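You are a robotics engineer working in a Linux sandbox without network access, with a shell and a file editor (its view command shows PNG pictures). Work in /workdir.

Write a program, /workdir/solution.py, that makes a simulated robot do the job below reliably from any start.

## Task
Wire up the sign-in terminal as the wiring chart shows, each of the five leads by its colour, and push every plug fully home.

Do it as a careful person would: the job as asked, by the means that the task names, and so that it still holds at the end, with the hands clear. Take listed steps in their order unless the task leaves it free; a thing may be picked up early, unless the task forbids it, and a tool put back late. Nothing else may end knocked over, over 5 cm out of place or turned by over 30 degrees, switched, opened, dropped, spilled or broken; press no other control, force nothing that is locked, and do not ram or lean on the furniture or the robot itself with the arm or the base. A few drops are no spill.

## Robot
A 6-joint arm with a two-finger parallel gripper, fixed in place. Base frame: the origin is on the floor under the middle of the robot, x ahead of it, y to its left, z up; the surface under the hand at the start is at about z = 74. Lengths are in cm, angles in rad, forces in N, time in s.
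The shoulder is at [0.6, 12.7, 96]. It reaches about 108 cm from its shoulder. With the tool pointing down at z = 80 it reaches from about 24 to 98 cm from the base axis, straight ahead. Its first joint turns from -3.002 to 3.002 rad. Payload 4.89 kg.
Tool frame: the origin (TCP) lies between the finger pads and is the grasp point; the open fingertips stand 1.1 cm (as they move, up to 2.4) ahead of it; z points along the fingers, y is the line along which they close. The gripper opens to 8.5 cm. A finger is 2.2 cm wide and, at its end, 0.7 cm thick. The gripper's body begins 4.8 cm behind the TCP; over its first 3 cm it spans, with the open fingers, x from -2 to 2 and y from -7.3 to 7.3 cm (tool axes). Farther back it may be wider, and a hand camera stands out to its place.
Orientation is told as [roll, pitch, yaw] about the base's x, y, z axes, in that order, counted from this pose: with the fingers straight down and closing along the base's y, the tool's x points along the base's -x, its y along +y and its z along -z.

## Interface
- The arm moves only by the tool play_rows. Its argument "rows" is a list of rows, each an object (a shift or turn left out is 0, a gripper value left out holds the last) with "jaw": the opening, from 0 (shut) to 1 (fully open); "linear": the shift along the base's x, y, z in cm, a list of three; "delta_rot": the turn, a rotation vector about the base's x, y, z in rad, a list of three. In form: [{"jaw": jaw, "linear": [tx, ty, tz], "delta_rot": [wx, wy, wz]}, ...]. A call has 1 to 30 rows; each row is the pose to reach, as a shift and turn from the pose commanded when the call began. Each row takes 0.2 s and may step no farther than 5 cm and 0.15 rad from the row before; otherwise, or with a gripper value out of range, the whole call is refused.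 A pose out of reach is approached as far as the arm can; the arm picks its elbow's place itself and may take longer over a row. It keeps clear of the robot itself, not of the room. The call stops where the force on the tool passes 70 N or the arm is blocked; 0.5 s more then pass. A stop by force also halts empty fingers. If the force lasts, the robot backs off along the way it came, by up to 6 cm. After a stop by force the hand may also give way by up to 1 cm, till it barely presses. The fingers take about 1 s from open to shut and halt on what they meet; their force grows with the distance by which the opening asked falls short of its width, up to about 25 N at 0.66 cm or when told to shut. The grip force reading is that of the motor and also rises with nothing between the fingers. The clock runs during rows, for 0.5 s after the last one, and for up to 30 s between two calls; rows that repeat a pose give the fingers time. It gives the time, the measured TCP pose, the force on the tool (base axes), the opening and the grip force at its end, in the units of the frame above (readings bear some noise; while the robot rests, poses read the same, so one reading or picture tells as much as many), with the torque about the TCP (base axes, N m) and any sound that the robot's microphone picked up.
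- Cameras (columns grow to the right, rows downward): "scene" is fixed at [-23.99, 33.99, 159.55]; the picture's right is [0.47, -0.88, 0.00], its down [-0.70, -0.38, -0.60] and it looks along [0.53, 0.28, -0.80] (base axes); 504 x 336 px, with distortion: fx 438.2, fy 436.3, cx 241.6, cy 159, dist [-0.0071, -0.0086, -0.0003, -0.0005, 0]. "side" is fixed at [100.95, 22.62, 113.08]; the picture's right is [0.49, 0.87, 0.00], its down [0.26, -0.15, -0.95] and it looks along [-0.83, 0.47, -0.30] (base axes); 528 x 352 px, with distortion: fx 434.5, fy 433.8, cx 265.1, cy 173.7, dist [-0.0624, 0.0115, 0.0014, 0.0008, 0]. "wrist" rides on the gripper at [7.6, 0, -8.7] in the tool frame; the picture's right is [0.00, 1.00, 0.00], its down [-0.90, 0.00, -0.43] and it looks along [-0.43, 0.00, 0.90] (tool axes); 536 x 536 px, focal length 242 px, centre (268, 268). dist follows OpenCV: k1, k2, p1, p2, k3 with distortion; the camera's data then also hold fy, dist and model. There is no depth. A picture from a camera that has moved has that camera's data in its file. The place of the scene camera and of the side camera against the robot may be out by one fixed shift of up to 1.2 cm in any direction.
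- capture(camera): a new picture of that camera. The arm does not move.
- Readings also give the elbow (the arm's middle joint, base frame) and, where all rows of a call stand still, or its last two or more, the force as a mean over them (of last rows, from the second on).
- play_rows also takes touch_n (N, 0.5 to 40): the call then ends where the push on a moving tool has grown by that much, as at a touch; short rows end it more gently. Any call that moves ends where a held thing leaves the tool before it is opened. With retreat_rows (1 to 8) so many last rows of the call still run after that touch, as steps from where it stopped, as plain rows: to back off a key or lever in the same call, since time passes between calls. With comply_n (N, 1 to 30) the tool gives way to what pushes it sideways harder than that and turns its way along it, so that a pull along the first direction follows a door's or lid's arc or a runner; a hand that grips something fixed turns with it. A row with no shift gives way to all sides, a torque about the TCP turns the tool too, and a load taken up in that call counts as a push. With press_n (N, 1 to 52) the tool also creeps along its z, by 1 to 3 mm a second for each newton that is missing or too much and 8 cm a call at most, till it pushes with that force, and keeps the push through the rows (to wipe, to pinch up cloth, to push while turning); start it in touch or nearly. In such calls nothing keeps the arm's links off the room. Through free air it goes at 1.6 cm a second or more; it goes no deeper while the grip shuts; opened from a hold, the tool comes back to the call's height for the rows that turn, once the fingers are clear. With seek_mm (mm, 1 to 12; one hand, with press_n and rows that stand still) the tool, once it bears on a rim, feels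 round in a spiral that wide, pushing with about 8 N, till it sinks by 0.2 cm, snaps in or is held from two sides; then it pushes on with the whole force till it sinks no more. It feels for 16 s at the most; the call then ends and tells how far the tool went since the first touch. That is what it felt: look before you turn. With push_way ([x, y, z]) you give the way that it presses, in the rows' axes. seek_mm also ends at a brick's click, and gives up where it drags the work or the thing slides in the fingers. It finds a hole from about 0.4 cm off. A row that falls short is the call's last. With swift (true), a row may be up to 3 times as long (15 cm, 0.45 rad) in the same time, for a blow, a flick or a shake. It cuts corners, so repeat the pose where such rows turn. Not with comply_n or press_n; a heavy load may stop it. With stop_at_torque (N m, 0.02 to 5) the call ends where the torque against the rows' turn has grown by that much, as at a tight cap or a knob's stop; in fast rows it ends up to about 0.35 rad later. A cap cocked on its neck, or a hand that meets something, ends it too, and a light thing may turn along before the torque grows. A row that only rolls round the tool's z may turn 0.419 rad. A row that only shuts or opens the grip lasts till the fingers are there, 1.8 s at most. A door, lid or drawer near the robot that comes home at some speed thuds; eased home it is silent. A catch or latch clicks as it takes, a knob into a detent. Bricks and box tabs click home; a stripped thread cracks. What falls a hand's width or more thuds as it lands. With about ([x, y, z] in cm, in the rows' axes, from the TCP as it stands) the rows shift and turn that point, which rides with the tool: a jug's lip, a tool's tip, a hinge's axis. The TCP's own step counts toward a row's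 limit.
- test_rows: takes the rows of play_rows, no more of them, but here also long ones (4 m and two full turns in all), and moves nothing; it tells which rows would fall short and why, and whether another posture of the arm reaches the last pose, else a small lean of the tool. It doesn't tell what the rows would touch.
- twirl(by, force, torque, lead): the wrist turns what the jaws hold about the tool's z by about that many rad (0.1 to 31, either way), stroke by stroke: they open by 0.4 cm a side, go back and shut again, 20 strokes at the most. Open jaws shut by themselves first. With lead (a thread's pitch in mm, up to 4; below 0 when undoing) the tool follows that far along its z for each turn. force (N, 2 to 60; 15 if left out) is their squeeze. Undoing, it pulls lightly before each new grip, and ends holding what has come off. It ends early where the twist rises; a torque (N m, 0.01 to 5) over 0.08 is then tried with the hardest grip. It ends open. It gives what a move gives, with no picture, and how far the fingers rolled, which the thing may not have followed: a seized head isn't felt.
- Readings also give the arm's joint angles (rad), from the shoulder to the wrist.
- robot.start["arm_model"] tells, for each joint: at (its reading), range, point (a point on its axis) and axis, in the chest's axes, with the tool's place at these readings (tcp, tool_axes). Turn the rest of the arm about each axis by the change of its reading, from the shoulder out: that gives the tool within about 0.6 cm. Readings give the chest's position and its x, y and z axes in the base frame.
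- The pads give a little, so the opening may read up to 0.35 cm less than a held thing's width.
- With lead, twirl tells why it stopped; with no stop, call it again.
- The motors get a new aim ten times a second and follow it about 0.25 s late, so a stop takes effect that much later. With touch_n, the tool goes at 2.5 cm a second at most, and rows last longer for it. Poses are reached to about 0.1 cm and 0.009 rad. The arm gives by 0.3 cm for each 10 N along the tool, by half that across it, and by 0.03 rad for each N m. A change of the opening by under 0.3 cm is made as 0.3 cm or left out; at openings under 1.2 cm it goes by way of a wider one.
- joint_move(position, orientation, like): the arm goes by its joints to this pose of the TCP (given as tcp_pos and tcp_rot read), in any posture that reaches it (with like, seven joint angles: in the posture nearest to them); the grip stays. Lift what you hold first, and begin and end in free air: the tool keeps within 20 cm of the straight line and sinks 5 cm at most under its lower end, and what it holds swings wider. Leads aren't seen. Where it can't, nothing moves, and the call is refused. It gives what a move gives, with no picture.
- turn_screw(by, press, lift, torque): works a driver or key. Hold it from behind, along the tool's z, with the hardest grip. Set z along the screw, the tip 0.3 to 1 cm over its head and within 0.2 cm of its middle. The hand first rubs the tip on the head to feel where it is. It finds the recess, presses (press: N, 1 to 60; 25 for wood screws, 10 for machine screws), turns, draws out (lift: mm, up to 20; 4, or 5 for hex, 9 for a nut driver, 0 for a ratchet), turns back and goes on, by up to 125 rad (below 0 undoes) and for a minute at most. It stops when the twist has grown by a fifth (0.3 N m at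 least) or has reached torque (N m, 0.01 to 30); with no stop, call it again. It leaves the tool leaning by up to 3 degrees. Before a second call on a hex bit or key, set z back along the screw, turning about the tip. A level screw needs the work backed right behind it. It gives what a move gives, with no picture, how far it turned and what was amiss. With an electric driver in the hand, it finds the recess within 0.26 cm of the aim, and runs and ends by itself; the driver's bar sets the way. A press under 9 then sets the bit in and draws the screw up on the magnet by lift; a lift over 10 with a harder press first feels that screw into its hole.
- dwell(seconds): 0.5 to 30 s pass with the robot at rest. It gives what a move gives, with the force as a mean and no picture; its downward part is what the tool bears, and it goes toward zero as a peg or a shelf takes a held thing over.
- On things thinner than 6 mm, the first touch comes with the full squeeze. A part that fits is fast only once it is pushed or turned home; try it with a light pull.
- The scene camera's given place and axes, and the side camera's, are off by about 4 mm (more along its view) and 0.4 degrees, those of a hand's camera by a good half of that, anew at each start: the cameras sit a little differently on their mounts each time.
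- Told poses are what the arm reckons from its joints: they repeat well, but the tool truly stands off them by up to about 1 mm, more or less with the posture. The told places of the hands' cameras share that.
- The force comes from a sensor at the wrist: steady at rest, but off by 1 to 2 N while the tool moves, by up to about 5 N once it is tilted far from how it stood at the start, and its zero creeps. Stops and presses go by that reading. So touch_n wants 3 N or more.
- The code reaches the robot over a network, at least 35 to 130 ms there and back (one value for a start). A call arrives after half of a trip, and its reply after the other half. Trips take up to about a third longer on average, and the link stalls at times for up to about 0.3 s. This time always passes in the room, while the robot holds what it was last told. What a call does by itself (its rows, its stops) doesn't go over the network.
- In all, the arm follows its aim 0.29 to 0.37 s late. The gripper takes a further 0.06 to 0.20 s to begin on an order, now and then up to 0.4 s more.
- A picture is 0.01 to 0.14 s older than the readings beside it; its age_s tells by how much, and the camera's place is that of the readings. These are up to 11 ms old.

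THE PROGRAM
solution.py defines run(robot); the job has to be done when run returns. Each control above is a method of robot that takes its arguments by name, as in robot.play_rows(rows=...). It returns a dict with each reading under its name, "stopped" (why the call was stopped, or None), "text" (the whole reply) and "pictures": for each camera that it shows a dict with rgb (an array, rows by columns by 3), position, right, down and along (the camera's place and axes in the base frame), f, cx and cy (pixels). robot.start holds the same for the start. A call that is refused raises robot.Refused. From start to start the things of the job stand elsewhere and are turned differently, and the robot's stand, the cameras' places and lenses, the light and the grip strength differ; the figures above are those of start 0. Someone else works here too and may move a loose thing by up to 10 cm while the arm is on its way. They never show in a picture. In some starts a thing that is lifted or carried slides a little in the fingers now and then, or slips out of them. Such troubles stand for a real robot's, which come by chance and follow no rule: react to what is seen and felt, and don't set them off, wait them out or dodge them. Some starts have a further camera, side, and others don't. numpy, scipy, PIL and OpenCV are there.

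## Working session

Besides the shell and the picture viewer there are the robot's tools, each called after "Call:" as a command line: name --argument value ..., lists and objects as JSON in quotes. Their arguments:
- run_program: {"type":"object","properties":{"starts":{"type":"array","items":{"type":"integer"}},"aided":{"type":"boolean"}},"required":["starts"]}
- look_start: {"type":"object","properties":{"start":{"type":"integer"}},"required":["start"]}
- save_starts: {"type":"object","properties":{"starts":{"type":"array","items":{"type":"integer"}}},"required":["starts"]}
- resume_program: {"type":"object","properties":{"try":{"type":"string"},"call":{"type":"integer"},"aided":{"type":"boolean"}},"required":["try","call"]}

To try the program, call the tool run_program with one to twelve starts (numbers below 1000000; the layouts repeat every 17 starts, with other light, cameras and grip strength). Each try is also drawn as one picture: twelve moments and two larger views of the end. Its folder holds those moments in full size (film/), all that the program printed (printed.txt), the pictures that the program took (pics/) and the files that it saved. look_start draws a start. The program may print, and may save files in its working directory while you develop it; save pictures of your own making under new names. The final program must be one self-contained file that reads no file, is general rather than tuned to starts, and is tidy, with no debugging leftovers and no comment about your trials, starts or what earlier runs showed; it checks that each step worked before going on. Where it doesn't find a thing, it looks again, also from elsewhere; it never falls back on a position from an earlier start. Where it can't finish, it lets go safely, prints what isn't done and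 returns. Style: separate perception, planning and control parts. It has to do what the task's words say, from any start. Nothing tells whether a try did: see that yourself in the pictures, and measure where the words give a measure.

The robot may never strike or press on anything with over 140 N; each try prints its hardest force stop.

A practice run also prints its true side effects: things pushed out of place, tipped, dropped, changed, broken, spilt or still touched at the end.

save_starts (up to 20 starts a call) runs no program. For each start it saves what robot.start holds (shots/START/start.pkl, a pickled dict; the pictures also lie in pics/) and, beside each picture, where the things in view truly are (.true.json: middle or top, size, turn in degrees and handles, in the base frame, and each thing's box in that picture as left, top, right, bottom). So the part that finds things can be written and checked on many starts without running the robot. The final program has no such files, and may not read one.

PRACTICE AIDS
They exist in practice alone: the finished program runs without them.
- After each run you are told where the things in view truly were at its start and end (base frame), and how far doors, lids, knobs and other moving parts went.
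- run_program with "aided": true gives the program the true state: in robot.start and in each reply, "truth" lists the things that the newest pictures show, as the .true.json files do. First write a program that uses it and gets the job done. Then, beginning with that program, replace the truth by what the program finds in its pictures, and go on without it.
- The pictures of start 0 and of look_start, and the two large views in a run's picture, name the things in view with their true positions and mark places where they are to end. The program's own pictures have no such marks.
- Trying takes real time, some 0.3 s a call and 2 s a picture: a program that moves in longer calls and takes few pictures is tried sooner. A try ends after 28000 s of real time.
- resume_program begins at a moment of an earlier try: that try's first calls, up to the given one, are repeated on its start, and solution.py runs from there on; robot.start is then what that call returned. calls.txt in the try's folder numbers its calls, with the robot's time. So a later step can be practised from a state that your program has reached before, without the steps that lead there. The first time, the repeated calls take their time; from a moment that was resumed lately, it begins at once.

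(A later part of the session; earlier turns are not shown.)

```bash
cd /workdir && cat src/p4_plan.py
```

```text
# ======================================================================================================================
# Planning
# ======================================================================================================================

class Arm:
    """The arm's kinematics, to tell which poses it reaches."""
    JOINT_MARGIN = 0.15

    def __init__(self, start):
        model, chest = start['arm_model'], np.array(start['chest axes'])
        turning = np.any(model['axis'], axis=1)
        self.points = start['chest position'] + np.array(model['point'])[turning] @ chest
        self.axes = unit(np.array(model['axis'])[turning] @ chest)
        self.play = (np.array(model['range']).T - model['at']).T[turning]
        self.start = Pose.of(start)

    def azimuth(self, position):
        return np.arctan2(*(position - self.points[0])[1::-1])

    def turned_to(self, position, heading, lean=0.0, roll=0.0):
        """A pose with that turn of the heading which lies in the range of the wrist."""
        return Pose(position, nearest_turn(heading, self.azimuth(position) - 0.2), lean, roll)

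    def forward(self, changes):
        """The tool's position and axes and the Jacobian, with the joints turned by so much from the start."""
        rotation, shift, points, axes = np.eye(3), np.zeros(3), [], []
        for point, axis, turn in zip(self.points, self.axes, Rotation.from_rotvec(self.axes * changes[:, None]).as_matrix()):
            points.append(rotation @ point + shift)
            axes.append(rotation @ axis)
            rotation, shift = rotation @ turn, shift + rotation @ (point - turn @ point)
        position = rotation @ self.start.position + shift
        return position, rotation @ self.start.axes, np.hstack([np.cross(axes, position - points), axes]).T

    def reaches(self, pose):
        swing = self.azimuth(pose.position) - self.azimuth(self.start.position)
        changes = np.array([swing, 0, 0, 0, 0, swing - pose.heading + self.start.heading])
        for _ in range(25):
            position, axes, jacobian = self.forward(changes)
            error = np.concatenate([pose.position - position, Rotation.from_matrix(pose.axes @ axes.T).as_rotvec()])
            if np.abs(error).max() < 0.003:
                return np.all((changes > self.play[:, 0] + self.JOINT_MARGIN) & (changes < self.play[:, 1] - self.JOINT_MARGIN))
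            step = np.linalg.lstsq(jacobian, error, rcond=1e-5)[0]
            changes += step / max(1, np.abs(step).max() / 0.4)
        return False

    def within_reach(self, pose):
        """The pose, drawn in toward the base if the arm does not reach that far."""
        poses = (pose.shifted(-distance * level(self.azimuth(pose.position))) for distance in range(0, 24, 2))
        return next((pose for pose in poses if self.reaches(pose)), pose)


@lru_cache(None)
def gripper_cloud(opening):
    """Points all over the gripper and its camera, in the tool frame."""
    camera = CAMERA_IN_TOOL + cuboid((-2.5, 2.5), (-3, 3), (-3, 1.5))
    return np.concatenate([np.linspace(first, second, 7) for part in (*gripper_parts(opening), camera)
                           for first, second in itertools.combinations(part, 2)])


@dataclass(frozen=True)
class Grip:
    """Where the fingers shut, and how far they are open when they come down."""
    pose: Pose
    opening: float


@dataclass(frozen=True)
class Task:
    """A port and the loose plug for it (None if it is not in sight), which may have to be drawn into the open first."""
    port: Port
    plug: Plug
    draw_first: bool


class Planner:
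    """Chooses what to do next, and the poses for it."""
    LOW_GRIP, HIGH_GRIP = 0.12, 0.45
    PAD_SETBACK = 0.7

    def __init__(self, arm, station):
        self.arm, self.station, self.row = arm, station, station.row
        self.random = np.random.default_rng(0)

    def is_clear(self, pose, opening, plugs=()):
        """Whether the gripper can come straight down to this pose."""
        cloud = pose.to_base(gripper_cloud(round(opening, 1)))
        return (all(self.station.clearance(cloud + lift * UP) > 0.15 for lift in (0, 1, 2, 3))
                and all(plug.clearance(cloud) > 0.1 for plug in plugs)
                and self.arm.reaches(pose) and self.arm.reaches(pose.shifted(6 * UP)))

    def above_table(self, pose, opening, height):
        """The pose, raised until no fingertip is lower than this over the table while the fingers shut."""
        lowest = min(pose.to_base(np.vstack(gripper_parts(width)))[:, 2].min() for width in (opening, 1.0))
        return pose.shifted(max(self.row.table + height - lowest, 0) * UP)

    def pose_for(self, held, front):
        """The pose that has the held plug level, pointing into the boxes, with the front of its body at a place."""
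        lean = np.arctan2(held.axes[2, 0], -held.axes[0, 0])
        return self.arm.turned_to(front, self.row.heading, lean).placing(held.front, front)

    def home_pose(self, held, port):
        """The pose in which the held plug is fully home, or None if the gripper does not get there."""
        pose = self.pose_for(held, self.station.seated(port).front)
        cloud = pose.to_base(gripper_cloud(round(held.width + 0.8, 1)))
        points = self.row.coordinates(cloud)
        is_free = all(np.maximum(low - points, points - high).max(1).min() > 0.05 for low, high in self.station.boxes)
        return pose if is_free and pose.lean < 0.75 and self.arm.reaches(pose) else None

    def grip_at(self, plug, lean, gap, height):
        opening = plug.width + 2 * gap
        pad_end = plug.place([BODY_LENGTH / 2 - self.PAD_SETBACK - PAD_HALF_WIDTH * np.cos(lean), 0,
                              self.LOW_GRIP - plug.height / 2 + PAD_HALF_WIDTH * np.sin(lean)])
        pose = self.arm.turned_to(pad_end, plug.heading, lean + plug.rise).placing(fingertip(plug.width) * UP, pad_end)
        return Grip(self.above_table(pose, opening, height), opening)

    def plug_grip(self, plug, port, lead_views, others):
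        """A grip with which the plug can be taken and put into the port, or None."""
        covered, cable_beside = surroundings(lead_views, plug)
        if covered or abs(plug.rise) > 0.4:
            return None
        for lean, gap in itertools.product((0.22, 0.33, 0.45, 0.55) if cable_beside else (0.33, 0.22, 0.45, 0.55, 0.62), (0.6, 0.35)):
            grip = self.grip_at(plug, lean, gap, self.HIGH_GRIP if cable_beside else self.LOW_GRIP)
            if self.is_clear(grip.pose, grip.opening, others) and self.home_pose(squared(plug.in_tool(grip.pose)), port):
                return grip
        return None

    def seated_grip(self, plug):
        """A grip on a plug that stands in its port, or None."""
        grips = (self.grip_at(plug, lean, 0.5, 0) for lean in (0.33, 0.45, 0.55, 0.62))
        return next((grip for grip in grips if self.is_clear(grip.pose, grip.opening)), None)

    def next_task(self, overview, setbacks):
        """Finish a lead that is begun; else take the lead nearest the boxes, before other leads hang over it."""
        options = []
        for colour in COLOURS:
            ports = self.station.open_ports(colour)
            plugs = sorted((plug for plug in overview.plugs if plug.colour == colour), key=lambda plug: plug.centre @ self.row.right)
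            if not ports:
                continue
            depths = [-self.row.coordinates(plug.centre)[1] for plug in plugs]
            cost = 5 * setbacks[colour] + (0.5 * np.mean(depths or [20]) if len(ports) == 2 else -10)
            if len(plugs) < len(ports):
                options.append((cost + 10, Task(ports[0], None, True)))
                ports = ports[::-1] if plugs and plugs[0].axes[:, 0] @ self.row.right > 0 else ports
            for plug, port, depth in zip(plugs, ports, depths):
                others = [other for other in overview.plugs if other is not plug]
                if setbacks[colour] % 3 == 2 or not self.plug_grip(plug, port, overview.lead_views, others):
                    options.append((cost + (-2 if depth < 5.5 else 3), Task(port, plug, True)))
                else:
                    span = min((np.linalg.norm(other.centre - port.position) for other in plugs if other is not plug), default=36)
                    options.append((cost + 0.5 * max(32 - span, 0) - 0.02 * span, Task(port, plug, False)))
        return min(options, key=lambda option: option[0])[1]

    def lead_end(self, overview, colour):
        """The best guess at where a plug is that is not in sight: the part of its lead farthest from the other end."""
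        points = overview.lead_points(colour)
        known = ([plug.centre for plug in overview.plugs if plug.colour == colour]
                 + [port.position for port in self.station.ports if port.colour == colour and port.filled] + [self.row.origin])
        return points[np.linalg.norm(points - known[0], axis=1).argmax()] if len(points) else None

    def cable_grip(self, place, heading, end, others):
        """A grip on a cable that lies along this heading, facing the lead's end if it can; or None."""
        heading += np.pi * (level(heading) @ (end - place) < 0)
        for turn, tilt, lean in itertools.product((0, np.pi), (0, 0.15), (0, 0.15)):
            roll = tilt * np.sign(level(heading + turn + np.pi / 2) @ self.row.inward)
            pose = self.arm.turned_to(place, heading + turn, lean, roll).placing(fingertip(1.0) * UP, place - UP)
            pose = self.above_table(pose, 1.0, 0.0)
            if self.is_clear(pose, 1.6, others):
                return Grip(pose, 1.6)
        return None

    def draw(self, spots, end, colour, overview):
        """How to draw a lead's end into the open by the cable: the grip and the pose to let go at; or None."""
        spots = [spot for spot in spots if np.linalg.norm(spot[1] - end) > 4]
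        if not spots:
            return None
        shifts = np.array([distance * level(heading) for distance in (7, 11, 16, 22) for heading in np.arange(24) * np.pi / 12])
        places = np.array([place for _, place, _ in spots])[:, None]
        lengths = overview.along_lead(colour, end, places[:, 0])[:, None, None]
        trailing, goals = end + 0 * shifts, places + shifts
        for share in np.linspace(0, 1, 16):
            rope = trailing - places - share * shifts
            trailing = trailing - unit(rope) * np.maximum(np.linalg.norm(rope, axis=-1, keepdims=True) - lengths, 0)
        depth, goal_depth = -self.row.coordinates(trailing)[..., 1], -self.row.coordinates(goals)[..., 1]
        costs = (np.maximum(10 - depth, 0) + 0.3 * np.maximum(depth - 24, 0) - np.minimum(overview.room(colour, trailing), 3.5)
                 + 5 * np.maximum(0.1 - unit(trailing - goals) @ self.row.inward, 0)
                 + np.maximum(6 - np.linalg.norm(trailing - end, axis=-1), 0)
                 + 0.15 * lengths[..., 0] + 0.04 * np.linalg.norm(shifts, axis=1) + self.random.uniform(0, 0.4, depth.shape))
        allowed = (goal_depth > 8) & (goal_depth < 32) & (np.abs(self.row.coordinates(goals)[..., 0]) < 42)
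        for port in self.station.ports:
            if port.colour == colour and port.filled:
                slack = CABLE_LENGTH - 1.15 * lengths[..., 0]
                allowed &= np.linalg.norm(goals - port.position, axis=-1) < slack
        costs[~allowed] = np.inf
        for index in costs.min(1).argsort():
            grip = self.cable_grip(*spots[index][1:], end, overview.plugs)
            for choice in costs[index].argsort()[:10] if grip else []:
                before, after = end - places[index, 0], trailing[index, choice] - goals[index, choice]
                turn = np.clip(np.arctan2(np.cross(before, after)[2], before @ after), -1.2, 1.2)
                goal = replace(grip.pose.shifted(shifts[choice]), heading=grip.pose.heading + turn)
                if allowed[index, choice] and self.is_clear(goal, grip.opening):
                    return grip, goal
        return None

    def resting_pose(self, held, port, overview):
        """A pose that lays the held plug down in an open place in front of its port."""
        right = self.row.coordinates(port.position)[0]
        places = self.row.place(cuboid(right - np.sign(right) * np.arange(0, 10), np.arange(-20, -9), (held.height / 2 + 0.1,)))
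        place = places[np.minimum(overview.room(port.colour, places), 3).argmax()]
        return self.above_table(self.pose_for(held, place + BODY_LENGTH / 2 * self.row.inward), 3.0, self.LOW_GRIP)


def squared(held):
    """A plug in the tool frame, as the pads centre it and square it up."""
    forward = unit(held.axes[:, 0] * [1, 0, 1])
    return replace(held, centre=held.centre * [1, 0, 1], axes=np.array([forward, (0, 1, 0), np.cross(forward, (0, 1, 0))]).T)
```

```bash
cd /workdir && cat src/p3_leads.py
```

```text
# ======================================================================================================================
# Perception: leads and plugs
# ======================================================================================================================

BLACK, UNKNOWN = len(COLOURS), len(COLOURS) + 1
WORK_WIDTH, WORK_DEPTH = 116.0, 44.0
LYING_SPREAD = np.array([1.0, 1.0, 0.3, 0.15, 0.15, 0.5])
HELD_SPREAD = np.array([0.3, 0.03, 0.3, 0.02, 0.12, 0.02])
SEATED_SPREAD = np.array([0.5, 0.1, 0.1, 0.05, 0.05, 0.05])


def class_of(colour):
    return 1 + COLOURS.index(colour)


class LeadView:
    """A view in which the leads are told from the table. `classes` is 0 for the table, else class_of(colour) or UNKNOWN."""

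    def __init__(self, view, station):
        self.view, row = view, station.row
        self.boxes, plugs_home = (view.silhouette([row.place(cuboid(*block.T)) for block in blocks], margin=2)
                                  for blocks in (station.boxes, station.plugs_home))
        inward = row.coordinates(view.at_height(view.pixels, row.table))[..., 1]
        known = (view.unhidden > 0) & ~self.boxes & (inward > -WORK_DEPTH) & (inward < BOX_DEPTH)
        rgb = view.rgb / np.maximum(np.median(view.rgb[known] if known.any() else view.rgb[0], axis=0), 1)
        rgb = cv2.GaussianBlur(rgb.astype(np.float32), (0, 0), 0.6)
        size = int(3.2 * view.focal / (view.centre[2] - row.table)) | 1
        self.paleness = 1.5 * rgb.min(2) - 0.5 * rgb.max(2)
        table = cv2.morphologyEx(np.where(known, cv2.blur(self.paleness, (3, 3)), np.float32(1.2)), cv2.MORPH_CLOSE,
                                 np.ones((size, size), np.uint8)).clip(0.2)
        contrast = known * (1 - self.paleness / table)
        self.classes = colour_classes(rgb / table[..., None], 0.16)
        brightness = rgb.max(2) / table
        self.classes[(colour_classes(rgb / table[..., None], 0.28) == 0) & (brightness < 0.68)] = BLACK
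        self.classes[contrast < np.maximum(0.22, 0.48 * cv2.dilate(contrast, np.ones((5, 5), np.uint8)))] = 0
        self.classes[~known | plugs_home] = UNKNOWN
        self.sure_classes = self.classes * ((self.classes != BLACK) | (brightness < 0.4))

    def classes_at(self, points, sure=False):
        """The classes at a grid of points; if they have to be sure, without the black that may be a shadow."""
        return UNKNOWN - self.view.sample(UNKNOWN - (self.sure_classes if sure else self.classes), points, cv2.INTER_NEAREST)

    def near_others(self, colour, radius):
        """The mask of the pixels within a radius of the leads of other colours."""
        others = ~np.isin(self.sure_classes, (0, class_of(colour), UNKNOWN))
        others = cv2.morphologyEx(others.astype(np.uint8), cv2.MORPH_OPEN, np.ones((2, 2), np.uint8))
        return cv2.distanceTransform(1 - others, cv2.DIST_L2, 3) <= radius


def share_of_views(lead_views, sheet, classes):
    """For each cell of a sheet, which share of the views that see it show one of these classes there."""
    seen = np.array([lead_view.classes_at(sheet.points) for lead_view in lead_views])
    return (np.isin(seen, classes).sum(0) / np.maximum((seen != UNKNOWN).sum(0), 1)).astype(np.float32)


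def mean_over(region):
    return region / region.sum()


def best_places(sheet, layers, template, headings, least_score, spacing):
    """Slide and turn a template over the layers of a level sheet; the fits as (score, place, heading), the best first.

    template(x, y) gives a kernel for each layer, from the distances along the heading and away from that line."""
    steps = np.arange(-round(3.5 / sheet.cell), round(3.5 / sheet.cell) + 1)
    offsets = sheet.point(*np.meshgrid(steps, steps)) - sheet.corner
    scores = []
    for heading in headings:
        kernels = template(offsets @ level(heading), np.abs(offsets @ level(heading + np.pi / 2)))
        scores.append(sum(cv2.filter2D(layer, -1, kernel.astype(np.float32), borderType=cv2.BORDER_CONSTANT)
                          for layer, kernel in zip(layers, kernels)))
    best, turn = np.max(scores, axis=0), np.argmax(scores, axis=0)
    places = []
    while best.max() > least_score:
        row, column = np.unravel_index(best.argmax(), best.shape)
        places.append((best[row, column], sheet.point(column, row), headings[turn[row, column]]))
        cv2.circle(best, (int(column), int(row)), round(spacing / sheet.cell), 0, -1)
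    return places


def spot_plugs(lead_views, sheet, colour, kind):
    """Rough poses of the plugs of a colour that lie on the table, the clearest first."""
    def template(x, y):
        past_end, past_side = np.abs(x) - BODY_LENGTH / 2, y - kind.width / 2
        around = (past_end < 1) & (past_side < 0.8) & (y > 0.5) & ((past_end > 0.2) | (past_side > 0.3))
        in_line = (past_end > 0) & (past_end < 2) & (y < 0.25)
        return [mean_over((past_end < 0) & (past_side < 0)) - 0.7 * mean_over(around) - 0.6 * np.sign(x) * mean_over(in_line)]

    own = share_of_views(lead_views, sheet, class_of(colour))
    return [Plug(colour, kind, place, attitude(heading, 0, 0), score) for score, place, heading in
            best_places(sheet, [own], template, np.radians(np.arange(-180, 180, 10)), 0.83, 3.2)]


def spot_cable(lead_views, sheet, colour):
    """Places where this lead's cable lies on the table with room for the fingers, as (score, place, heading)."""
    def template(x, y):
        return [mean_over((np.abs(x) < 1.4) & (y < 0.16)), -4 * mean_over((np.abs(x) < 1.5) & (y > 0.6) & (y < 1.8))]

    layers = [share_of_views(lead_views, sheet, class_of(colour)) ** 2, share_of_views(lead_views, sheet, range(1, UNKNOWN))]
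    return best_places(sheet, layers, template, np.radians(np.arange(0, 180, 10)), 0.4, 1.5)


def find_edges(lead_view, plug, reach, is_held):
    """Look for the edge of a plug's body within `reach` of its outline in a view.

    Gives a function that tells for a pose of the plug how far its outline is off the edges found, in cm."""
    view = lead_view.view
    corners = cuboid((-1, 1), (-1, 1), (-1, 1)) * (plug.half_size - BODY_ROUNDING)
    pixels = view.project(plug.place(corners))
    hull = cv2.convexHull(pixels.astype(np.float32), returnPoints=False)[:, 0]
    normals = [level(heading)[:2] for heading in np.linspace(0, 2 * np.pi, 24, endpoint=False)]
    points = [corners[(pixels @ normal).argmax()] for normal in normals]
    for start, end in zip(hull, np.roll(hull, -1)):
        count = int(np.linalg.norm(corners[end] - corners[start]) / 0.1)
        normal = unit((pixels[end] - pixels[start])[::-1] * [1, -1])
        points += list(np.linspace(corners[start], corners[end], count + 2)[1:-1])
        normals += [normal * np.sign(normal @ (pixels[start] - pixels.mean(0)))] * count
    points, normals = np.array(points), np.array(normals)
    pixel_size = (plug.centre - view.centre) @ view.axes[:, 2] / view.focal
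    outline = view.project(plug.place(points)) + normals * BODY_ROUNDING / pixel_size
    steps = np.arange(-reach / pixel_size - 0.75, reach / pixel_size + 0.76, 0.25)
    profiles = map_coordinates(lead_view.paleness, (outline[:, None] + normals[:, None] * steps[:, None]).T[::-1], order=1).T
    rises = profiles[:, 6:] - profiles[:, :-6]
    edges = outline + normals * steps[3:-3][(rises * (1 - 0.4 * (steps[3:-3] / steps[-1]) ** 2)).argmax(1), None]
    tip, boot = plug.ends
    hidden = view.silhouette([*view.gripper, boot], margin=1)
    if not is_held:
        hidden |= lead_view.boxes | view.silhouette([tip], margin=1) | lead_view.near_others(plug.colour, 0.2 / pixel_size)
    visible = map_coordinates(hidden.astype(np.uint8), outline.T[::-1], order=0, cval=1) == 0
    points, normals, edges, clear = points[visible], normals[visible], edges[visible], rises.max(1)[visible] > 0.04

    def errors(pose):
        return np.where(clear, ((view.project(pose.place(points)) - edges) * normals).sum(1) * pixel_size + BODY_ROUNDING, 1)

    return errors


def fit_plug(lead_views, guess, spread, reaches=(0.5, 0.3, 0.2, 0.15), is_held=False):
    """Fit a plug to the edges in the views. `spread` tells how far it may be off the guess along and about its axes."""
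    def moved(change):
        return replace(guess, centre=guess.place(change[:3]), axes=guess.axes @ Rotation.from_rotvec(change[3:]).as_matrix())

    def errors(change):
        return np.concatenate([measure(moved(change)) for measure in measures])

    def residuals(change):
        relative = errors(change) / (reach / 3)
        return np.concatenate([0.6 * np.sign(relative) * np.sqrt(np.log1p(relative ** 2)), change / spread])

    change = np.zeros(6)
    for reach in reaches:
        measures = [find_edges(lead_view, moved(change), reach, is_held) for lead_view in lead_views]
        change = least_squares(residuals, change, x_scale=spread, max_nfev=15).x
    close = np.abs(errors(change)) < 0.09
    return replace(moved(change), support=close.sum() / max(len(close), 12))


def fit_lying_plug(lead_views, rough):
    """Fit a plug that lies flat or, if the views clearly say so, on its side."""
    flat = fit_plug(lead_views, rough, LYING_SPREAD)
    on_side = fit_plug(lead_views, flat.turned_over(), LYING_SPREAD)
    return on_side if on_side.support > flat.support + 0.1 else flat


def surroundings(lead_views, plug):
    """Whether another lead lies across a plug, and whether a cable lies where the fingers would come down."""
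    above = max(lead_views, key=lambda lead_view: unit(lead_view.view.centre - plug.centre)[2]
                - (lead_view.classes_at(plug.centre[None, None])[0, 0] == UNKNOWN))
    length, half, high = plug.half_size
    x, y = np.meshgrid(np.arange(-3, 4, 0.05), np.arange(-2.5, 2.5, 0.05))
    top_points, foot_points = (plug.place(np.dstack([x, y, np.full_like(x, z)])) for z in (high, CABLE_RADIUS - high))
    top, foot = above.classes_at(top_points, sure=True), above.classes_at(foot_points, sure=True)
    body = above.view.silhouette([plug.body, *plug.ends], margin=3).astype(np.uint8)
    around = above.view.sample(body, foot_points, cv2.INTER_NEAREST) == 0
    on_plug = (x > -length) & np.where(x < length, np.abs(y) < half - 0.15, (np.abs(y) < 0.2) & (x < length + 0.8))
    covered = any(((top == number) & on_plug).sum() > 40 and ((foot == number) & around).sum() > 120
                  for number in range(1, UNKNOWN) if number != class_of(plug.colour))
    under_fingers = around & (x > -1.7) & (x < 1.0) & (np.abs(y) < half + 1.3)
    return covered, ((foot > 0) & (foot < UNKNOWN) & under_fingers).sum() > 60


class Overview:
    """What lies on the table: the loose plugs of each colour and the room between the leads."""

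    def __init__(self, lead_views, station):
        row = station.row
        self.lead_views = lead_views
        self.sheet = Sheet.around(row.point(0, 2 - WORK_DEPTH / 2, BODY_HEIGHT / 2), row.right, -row.inward,
                                  WORK_WIDTH, WORK_DEPTH + 4, 0.15)
        self.plugs = []
        for colour in COLOURS:
            ports = station.open_ports(colour)
            for plug in spot_plugs(lead_views, self.sheet, colour, ports[0].kind)[:len(ports)] if ports else []:
                self.plugs.append(fit_plug(lead_views, plug, LYING_SPREAD / 2))

    def lead_points(self, colour):
        return self.sheet.points[share_of_views(self.lead_views, self.sheet, class_of(colour)) > 0.6]

    def along_lead(self, colour, end, places):
        """How far the places are from a lead's end, measured along the lead. Gaps in it count fourfold."""
        nodes = np.vstack([end, places, np.unique((self.lead_points(colour) / 0.4).round(), axis=0) * 0.4])[:, :2]
        spans = cdist(nodes, nodes) + 1e-6
        return dijkstra(np.maximum(spans, 4 * spans - 3), indices=0)[1:len(places) + 1]

    def room(self, colour, points):
        """How far the points are from the leads of other colours."""
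        others = [class_of(other) for other in COLOURS if other != colour]
        free = share_of_views(self.lead_views, self.sheet, others) < 0.4
        distance = cv2.distanceTransform(free.astype(np.uint8), cv2.DIST_L2, 3) * self.sheet.cell
        return map_coordinates(distance, np.moveaxis(self.sheet.index(points), -1, 0)[::-1], order=1)
```

```bash
cd /workdir && cat dev/tail.py dev/brief.sh dev/lib.py dev/sub.py
```

```text
# ---- dev tail
import pickle as _pickle, time as _time
np.set_printoptions(precision=2, suppress=True, linewidth=200)
def log(*a):
    with open('log.txt', 'a') as f: print(' '.join(map(str, a)).replace('np.float64', '').replace('array', ''), file=f)
_N = [0]
_TRUTH = [None]
def _look(self):
    r = self.robot.capture(camera='wrist')
    v = View(r['pictures']['wrist'], self.mount, self.pose, self.opening)
    _TRUTH[0] = r.get('truth'); v.number = _N[0]
    shot = dict(v.shot); shot['png'] = cv2.imencode('.png', shot.pop('rgb'))[1]
    p = self.pose
    _pickle.dump(dict(shot=shot, mount=self.mount, tool=(p.position, p.heading, p.lean, p.roll), opening=self.opening, truth=r.get('truth')), open('v%03d.pkl' % _N[0], 'wb'))
    _N[0] += 1
    return v
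Hand.look = _look
_move = Hand.move
def _logged_move(self, target, *a, **k):
    ok = _move(self, target, *a, **k)
    if not ok and not ('touch_n' in k and k['touch_n'] < 5):
        log('   move short', target.position, round(target.heading, 2), 'at', self.pose.position, self.reading['stopped'], [l for l in self.reading['text'].split('\n') if 'reach' in l], self.reading['wrist_force'])
    return ok
Hand.move = _logged_move
_KIND = dict(blue=KINDS[0], red=KINDS[0], yellow=KINDS[1], green=KINDS[2], black=KINDS[3])
_JOB = [None]
def _true(p):
    best = None
    for t in _TRUTH[0] or []:
        if t['name'] == p.colour + ' plug':
            h = np.radians(t['yaw'] + 90); c = np.array(t['centre']) + level(h) * (BOOT_LENGTH - _KIND[p.colour].tip) / 2
            if best is None or np.linalg.norm(c - p.centre) < best[0]: best = (np.linalg.norm(c - p.centre), c, h, t)
    if best is None: return ''
    return 'err %s h%.0f tilt %s z%s' % ((p.centre - best[1]) @ p.axes, np.degrees(nearest_turn(p.heading - best[2], 0)), best[3].get('tilt'), best[3]['foot_top_z'])
def _desc(p):
    if p is None: return 'None'
    return '%s %s h%.0f r%.0f roll%.0f s%.2f' % (p.colour, _JOB[0].row.coordinates(p.centre).round(1), np.degrees(p.heading), np.degrees(p.rise), np.degrees(np.arcsin(p.axes[2, 1])), p.support) + ' SIDE' * p.on_side
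def _held(h):
    return 'None' if h is None else 'x%.2f z%.2f lean%.1f s%.2f' % (h.centre[0], h.centre[2], np.degrees(np.arctan2(h.axes[2, 0], -h.axes[0, 0])), h.support)
def _wrap(owner, name, after=None, before=None):
    f = getattr(owner, name) if owner else globals()[name]
    def g(*a, **k):
        if before: before(*a, **k)
        r = f(*a, **k)
        if after: after(r, *a, **k)
        return r
    if owner: setattr(owner, name, g)
    else: globals()[name] = g
def _t(): return 't%.0f v%d' % (_JOB[0].hand.reading['time_s'], _N[0])
_wrap(Job, '__init__', lambda r, s, robot: _JOB.__setitem__(0, s))
_wrap(None, 'calibrate_mount', lambda r, v: log('mount', None if r is None else list(r.round(4))))
_wrap(None, 'read_wiring', lambda r, *a: log('wiring', r and ' '.join(c for _, c, _ in sorted(r, key=lambda l: TERMINAL_LABELS.index(l[0]))), r and all(TERMINAL_LABELS.index(a) == DEVICE_NAMES.index(b) for a, _, b in r)))
def _st(r, *a):
    log('station', r and (r.row.origin, round(np.degrees(r.row.heading), 2), [(round(float(r.row.coordinates(p.position)[0]), 2), KINDS.index(p.kind), round(float(p.box_height), 1)) for p in r.ports]))
    if r: _pickle.dump((r.row.origin, r.row.heading, [(p.name, p.position, KINDS.index(p.kind), p.box_height, p.colour) for p in r.ports]), open('station.pkl', 'wb'))
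_wrap(None, 'find_station', _st)
_wrap(Planner, 'next_task', lambda r, s, o, sb: log('TASK', _t(), r.port.name, 'DRAW' if r.draw_first else 'connect', _desc(r.plug), 'seen', len(o.plugs), 'of', sum(not p.filled for p in s.station.ports), 'setbacks', sum(sb.values())))
_IN = [None]
def _fit(r, lvs, guess, spread, **k):
    if 'reaches' in k: log('  last', ((r.centre - guess.centre) @ guess.axes), 's%.2f' % r.support)
    elif spread is SEATED_SPREAD: log('  inspect', r.colour, r.on_side, (r.centre - guess.centre) @ guess.axes, 's%.2f' % r.support, _true(r))
    elif spread is HELD_SPREAD: _IN.append(_true(r) + ' rise %.0f' % np.degrees(r.rise))
_wrap(None, 'fit_plug', _fit)
_wrap(None, 'fit_lying_plug', lambda r, lvs, g: log('  close', _desc(r), _true(r), 'cov/beside', [int(x) for x in surroundings(lvs, r)]))
_wrap(Job, 'grasp', lambda r, s, g: log('  grasp', r, 'lean%.2f roll%.2f open%.1f' % (g.pose.lean, g.pose.roll, g.opening), 'dz%.2f' % (s.hand.pose.position - g.pose.position)[2], 'w', s.hand.opening, s.hand.reading['finger_force']))
_wrap(Job, 'pick', lambda r, *a: log('  pick', _held(r)))
_wrap(Job, 'measure_held', lambda r, s, h: log('  held', _t(), _held(r), _IN[-1], 'w', s.hand.opening))
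_wrap(Job, 'insert', lambda r, s, home, *a: log('  insert', r))
_P = []
def _nudged(r, h, shift):
    _P.append('%.2f/%.0f%s' % ((h.pose.position - _IN[0].position) @ _JOB[0].row.inward, -np.array(h.reading['wrist_force']) @ _JOB[0].row.inward, '*' if h.heard_snap else ''))
_wrap(Hand, 'nudge', _nudged)
def _pushed(r, h, d, home, f):
    log('  push', r.name, (h.pose.position - home.position)[[0, 2]], ' '.join(_P)); _P.clear()
_wrap(Hand, 'push', _pushed, lambda h, d, home, f: _IN.__setitem__(0, home))
_wrap(Planner, 'draw', lambda r, s, spots, end, c, o: log('  drawplan', len(spots), 'end', s.row.coordinates(end).round(1), r and (s.row.coordinates(r[0].pose.position).round(1), round(r[0].pose.heading, 2), s.row.coordinates(r[1].position).round(1), round(r[1].heading, 2))))
_wrap(Job, 'draw_out', lambda r, *a: log('  draw_out', r))
_wrap(Job, 'lay_down', lambda r, *a: log('  lay_down'))
_wrap(Job, 'withdraw', lambda r, s: log('END', _t(), 'cpu%.0f' % _time.process_time(), [p.name for p in s.station.ports if not p.filled] if s.station else None))
#!/bin/sh
# brief.sh rundir : the log without routine lines
tail -n +4 /workdir/runs/$1/log.txt | grep -vE "^  (last|pick x|insert True|inspect|push HOME|draw_out True)" | sed -E 's/ setbacks / sb/; s/cov.beside //; s/ roll-?[0-9]+ / /; s/ open[0-9.]+//; s/[ ]+/ /g; s/\(\(?//g; s/\)\)?//g' | cut -c1-${2:-170}
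import glob, os
_src=''.join(open(f).read() for f in sorted(glob.glob('/workdir/src/p*.py')))
open('/workdir/dev/core.py','w').write(_src)
from core import *
import core, pickle, json, sys, time
np.set_printoptions(precision=2,suppress=True,linewidth=170)
def save(n,im): cv2.imwrite('/workdir/v/'+n+'.png',np.ascontiguousarray(im[:,:,::-1]) if im.ndim==3 else im)
def toolpose(shot):
    M=np.array([shot['right'],shot['down'],shot['along']]).T
    N=np.array([[0,1,0],[-.9026,0,-.4305],[-.4305,0,.9026]]).T
    R=M@N.T; h,p,r=Rotation.from_matrix(R@TOOL_DOWN).as_euler('ZYX')
    return Pose(shot['position']-R@np.array([7.56,0,-8.7]),h,-p,r)
def pv(f,mount=np.zeros(6),opening=8.5):
    s=pickle.load(open(f,'rb'))['pictures']['wrist']; return View(s,mount,toolpose(s),opening)
def grid(ims,n):
    h=max(i.shape[0] for i in ims); w=max(i.shape[1] for i in ims)
    ims=[np.pad(i if i.ndim==3 else np.dstack([i]*3),((0,h-i.shape[0]),(0,w-i.shape[1]),(0,0))) for i in ims]
    ims+=[ims[0]*0]*(-len(ims)%n)
    return np.vstack([np.hstack(ims[i:i+n]) for i in range(0,len(ims),n)])
def rundir(n,s): return glob.glob(f'/workdir/runs/*_start{s}')and [d for d in sorted(glob.glob(f'/workdir/runs/*_start{s}')) if n is None or int(os.path.basename(d)[:3])==n][-1]
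def lv(d,i,mount=None):
    r=pickle.load(open(f'{d}/v{i:03d}.pkl','rb')); s=r['shot']; s['rgb']=cv2.imdecode(s['png'],1)
    v=View(s,r['mount'] if mount is None else mount,Pose(*r['tool']),r['opening']); v.truth=r['truth']; return v
FACE=[77,67,67,67,72,67,67,72,67,67,77,67,77,67,67,67,77]
CX=[26,31,36,36,41,36,36,41,31,46,36,36,31,36,46,41,36]
OFF={'BADGE PRINTER':-31.5,'CARD READER':-19.5,'PRINTER':-9.55,'READER':-4.75,'CHIME':0.05,'NET':4.85,'POWER':9.65,'DOOR CHIME':18.34,'NETWORK BOX':26.84,'POWER PACK':35.34}
WIRING=list(zip(TERMINAL_LABELS,('blue','red','green','yellow','black'),DEVICE_NAMES))
KIND=dict(blue=KINDS[0],red=KINDS[0],yellow=KINDS[1],green=KINDS[2],black=KINDS[3])
def true_station(s,filled=()):
    row=Row(np.array([CX[s%17],FACE[s%17],74.]),np.pi/2)
    return Station(row,[Port(n,row.point(OFF[n],0,3),KIND[c],7.5 if 'BADGE' in n else 6,c,n in filled) for l,c,d in WIRING for n in (l,d)])
def true_plugs(T):
    out=[]
    for t in T:
        if t['name'].endswith(' plug'):
            c=t['name'].split()[0]; h=np.radians(t['yaw']+90); k=KIND[c]
            out.append(Plug(c,k,np.array(t['centre'])+level(h)*(BOOT_LENGTH-k.tip)/2,attitude(h,0,0)))
    return out
PAL=np.array([[255,255,255],[255,0,0],[230,200,0],[0,200,0],[0,0,255],[0,0,0],[190,190,220]],np.uint8)
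def drawplug(view,p,half=40,k=5,img=None):
    c=view.project(p.centre).round().astype(int); im=np.pad(view.rgb if img is None else img,((200,200),(200,200),(0,0)))
    c=np.clip(c,-100,636); im=im[c[1]+200-half:c[1]+200+half,c[0]+200-half:c[0]+200+half]
    im=cv2.resize(im,None,fx=k,fy=k,interpolation=cv2.INTER_CUBIC)
    for part in [p.body,p.ends[0]]:
        q=(view.project(part)-c+half+.5)*k-.5
        cv2.polylines(im,[cv2.convexHull((q*16).astype(np.int32))],True,(255,0,255),1,cv2.LINE_AA,4)
    return im
def station_of(d,filled=()):
    o,h,ps=pickle.load(open(d+'/station.pkl','rb'))
    return Station(Row(o,h),[Port(n,p,KINDS[k],bh,c,n in filled) for n,p,k,bh,c in ps])
import re
def closes(d):
    """(first view number, colour, row coords, line) of each close look in a log"""
    out=[]; L=open(d+'/log.txt').read().split('\n')
    for a,b in zip(L,L[1:]):
        if a.startswith('TASK') and b.startswith('  close'):
            out.append((int(re.search(r' v(\d+) ',a)[1]),b.split()[1],np.array(re.search(r'\[(.*?)\]',b)[1].split(),float),b))
    return out

def sub(p, *pairs):
    p='/workdir/'+p; s=open(p).read()
    for a,b in zip(pairs[::2],pairs[1::2]):
        assert s.count(a)==1,(p,a,s.count(a))
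        s=s.replace(a,b)
    open(p,'w').write(s)
def between(p, a, b, new):
    p='/workdir/'+p; s=open(p).read()
    assert s.count(a)==1,(a,s.count(a)); i=s.index(a); j=s.index(b,i+1) if b else len(s)
    open(p,'w').write(s[:i]+new+s[j:])
```

```bash
cd /workdir && dev/brief.sh 016_start12 150; ls runs/016_start0; cat runs/016_start0/calls.txt | awk 'NR>0' | grep -n -E "^(2[0-9][0-9]|3[0-9][0-9])" | head -5; grep -n -i "force\|stop" runs/016_start0/calls.txt | head
```

```text
TASK t62 v16 CHIME DRAW green [-21.8 -3.7 0.6] h177 r-3 s1.00 seen 10 of 10 sb0
 drawplan 22 end [-21.8 -3.7 0.6] [-17.3, -4.2, 2.6], 2.97, [-21.4, -19.6, 2.6], 1.77
 drawplan 7 end [-21.8 -3.7 0.6] [-16.8, -4.2, 2.6], 2.97, [-21. , -19.7, 2.6], 1.77
 grasp True lean0.00 roll-0.15 dz-0.03 w 0.32 25.5
TASK t104 v21 POWER PACK DRAW black [20.2 -3. 0.5] h27 r-3 s0.98 seen 9 of 10 sb0
 drawplan 15 end [20.2 -3. 0.5] [16.2, -5. , 2.5], 0.52, [ 27.6, -16.3, 2.5], 1.72
 drawplan 4 end [20.2 -3. 0.5] [16.1, -5.2, 2.5], 0.7, [ 24.1, -19.1, 2.5], 1.9
 grasp True lean0.00 roll0.00 dz0.08 w 0.36 22.3
TASK t142 v26 NETWORK BOX connect yellow [34.5 -6.9 0.6] h14 r0 s1.00 seen 10 of 10 sb0
 close yellow [34.4 -6.8 0.4] h16 r-3 s0.97 err [ 0.22 0.22 -0.12] h2 tilt 90 z[74.0, 75.2] [0, 0]
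 grasp True lean0.28 roll0.00 dz-0.05 w 1.4 25.6
 held t167 v31 x-0.42 z2.48 lean16.5 s1.00 err [ 0.19 -0.07 -0.15] h-0 tilt 93 z[78.4, 79.9] rise 2 w 1.4
TASK t202 v33 NET connect yellow [ -9.1 -19.5 0.7] h-154 r-0 s0.86 seen 9 of 9 sb0
 close yellow [ -9.2 -19.6 0.8] h-156 r0 s0.92 err [-0.07 -0.08 0.16] h1 tilt 90 z[74.0, 75.2] [0, 1]
 grasp True lean0.22 roll0.00 dz0.20 w 1.4 25.9
 held t229 v38 x-0.32 z2.77 lean14.3 s1.00 err [-0.01 -0.04 0.08] h-0 tilt 90 z[78.3, 79.5] rise -2 w 1.4
TASK t263 v40 POWER PACK connect black [ 27.8 -14.6 0.6] h74 r0 s1.00 seen 8 of 8 sb0
 close black [ 27.7 -14.6 0.6] h75 r-2 s1.00 err [ 0.09 -0.04 0.05] h-0 tilt 90 z[74.0, 75.2] [0, 0]
 grasp True lean0.30 roll0.00 dz0.03 w 1.4 25.3
 held t285 v45 x-0.30 z2.47 lean18.9 s0.95 err [0.04 0.01 0.09] h0 tilt 92 z[78.4, 79.7] rise 0 w 1.4
TASK t317 v47 POWER connect black [ -2.9 -11.4 0.7] h172 r1 s0.97 seen 7 of 7 sb0
 close black [ -2.8 -11.4 0.6] h172 r-0 s1.00 err [-0.01 -0.06 0.03] h-0 tilt 90 z[74.0, 75.2] [0, 0]
 grasp True lean0.33 roll0.00 dz0.03 w 1.4 25.7
 held t340 v52 x-0.43 z2.54 lean20.2 s1.00 err [ 0.07 -0.08 -0.03] h-0 tilt 90 z[78.3, 79.6] rise -2 w 1.4
TASK t373 v54 CHIME connect green [-8.5 -9.3 0.5] h-158 r-1 s0.99 seen 6 of 6 sb0
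 close green [-8.5 -9.3 0.6] h-157 r1 s1.00 err [-0.43 -0.04 0.06] h-179 tilt 90 z[74.0, 75.2] [0, 0]
 grasp True lean0.35 roll0.00 dz0.03 w 1.4 26.1
 held t399 v59 x-0.35 z2.50 lean21.1 s1.00 err [-0.42 -0.08 0.06] h179 tilt 89 z[78.3, 79.6] rise -2 w 1.4
TASK t435 v61 DOOR CHIME connect green [ 27.1 -21.9 0.6] h28 r0 s1.00 seen 5 of 5 sb0
 close green [ 27. -21.8 0.6] h30 r-3 s0.93 err [-0.1 0.32 -0.13] h-82 tilt 90 z[74.0, 75.4] [0, 0]
 grasp True lean0.27 roll0.00 dz-0.03 w 1.2 25.6
 held t458 v66 x-0.39 z2.31 lean17.4 s1.00 err [-0.16 -0.25 0.05] h95 tilt 93 z[78.2, 79.8] rise 1 w 1.2
TASK t494 v68 BADGE PRINTER connect blue [-26.4 -20.2 0.6] h-174 r1 s1.00 seen 4 of 4 sb0
 close blue [-26.4 -20.2 0.6] h-174 r1 s1.00 err [-0.03 -0.07 0.02] h1 tilt 90 z[74.0, 75.2] [0, 0]
 grasp True lean0.35 roll0.00 dz0.04 w 1.68 25.4
 held t518 v73 x-0.35 z2.54 lean20.9 s1.00 err [ 0.07 -0.02 0.03] h-1 tilt 89 z[78.2, 79.5] rise -2 w 1.73
TASK t552 v75 PRINTER connect blue [ 3.9 -18.7 0.6] h0 r-0 s1.00 seen 3 of 3 sb0
 close blue [ 3.9 -18.7 0.6] h-0 r1 s1.00 err [0.06 0.11 0.02] h-0 tilt 90 z[74.0, 75.2] [0, 0]
 grasp True lean0.35 roll0.00 dz-0.01 w 1.73 26.1
 held t575 v80 x-0.35 z2.47 lean21.2 s1.00 err [ 0.13 -0.02 -0. ] h-0 tilt 89 z[78.3, 79.6] rise -2 w 1.68
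TASK t608 v82 CARD READER connect red [-16. -24.6 0.6] h177 r-0 s1.00 seen 2 of 2 sb0
 close red [-16.1 -24.6 0.6] h177 r0 s1.00 err [-0. -0.09 0.01] h-0 tilt 90 z[74.0, 75.2] [0, 0]
 grasp True lean0.34 roll0.00 dz0.04 w 1.68 25.7
 held t630 v87 x-0.37 z2.53 lean20.5 s1.00 err [ 0.04 -0.04 0. ] h0 tilt 89 z[78.4, 79.6] rise -2 w 1.73
TASK t662 v89 READER connect red [ 13.1 -26. 0.6] h-16 r-0 s0.99 seen 1 of 1 sb0
 close red [ 13.1 -26. 0.6] h-16 r1 s1.00 err [ 0.08 0.13 -0.01] h-0 tilt 90 z[74.0, 75.2] [0, 0]
 grasp True lean0.34 roll0.00 dz0.06 w 1.73 26.3
 held t687 v94 x-0.29 z2.53 lean17.4 s1.00 err [ 0.07 -0.02 0.08] h0 tilt 93 z[78.2, 79.7] rise 2 w 1.73
END t734 v105 cpu61 []
calls.txt
film
film.png
log.txt
pics
printed.txt
solution.py
station.pkl
v000.pkl
v001.pkl
v002.pkl
v003.pkl
v004.pkl
v005.pkl
v006.pkl
v007.pkl
v008.pkl
v009.pkl
v010.pkl
v011.pkl
v012.pkl
v013.pkl
v014.pkl
v015.pkl
v016.pkl
v017.pkl
v018.pkl
v019.pkl
v020.pkl
v021.pkl
v022.pkl
v023.pkl
v024.pkl
v025.pkl
v026.pkl
v027.pkl
v028.pkl
v029.pkl
v030.pkl
v031.pkl
v032.pkl
v033.pkl
v034.pkl
v035.pkl
v036.pkl
v037.pkl
v038.pkl
v039.pkl
v040.pkl
v041.pkl
v042.pkl
v043.pkl
v044.pkl
v045.pkl
v046.pkl
v047.pkl
v048.pkl
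v049.pkl
v050.pkl
v051.pkl
v052.pkl
v053.pkl
v054.pkl
v055.pkl
v056.pkl
v057.pkl
v058.pkl
v059.pkl
v060.pkl
v061.pkl
v062.pkl
v063.pkl
v064.pkl
v065.pkl
v066.pkl
v067.pkl
v068.pkl
v069.pkl
v070.pkl
v071.pkl
v072.pkl
v073.pkl
v074.pkl
v075.pkl
v076.pkl
v077.pkl
v078.pkl
v079.pkl
v080.pkl
v081.pkl
v082.pkl
v083.pkl
v084.pkl
v085.pkl
v086.pkl
v087.pkl
v088.pkl
v089.pkl
v090.pkl
v091.pkl
v092.pkl
v093.pkl
v094.pkl
v095.pkl
v096.pkl
v097.pkl
v098.pkl
v099.pkl
v100.pkl
v101.pkl
v102.pkl
v103.pkl
v104.pkl
v105.pkl
v106.pkl
v107.pkl
v108.pkl
v109.pkl
v110.pkl
v111.pkl
v112.pkl
v113.pkl
v114.pkl
v115.pkl
v116.pkl
v117.pkl
v118.pkl
v119.pkl
v120.pkl
v121.pkl
v122.pkl
v123.pkl
v124.pkl
v125.pkl
v126.pkl
v127.pkl
v128.pkl
v129.pkl
v130.pkl
v131.pkl
v132.pkl
v133.pkl
v134.pkl
v135.pkl
200:200 321.9 s capture
201:201 326.3 s play_rows
202:202 327.6 s play_rows
203:203 327.7 s capture
204:204 329.4 s play_rows
```

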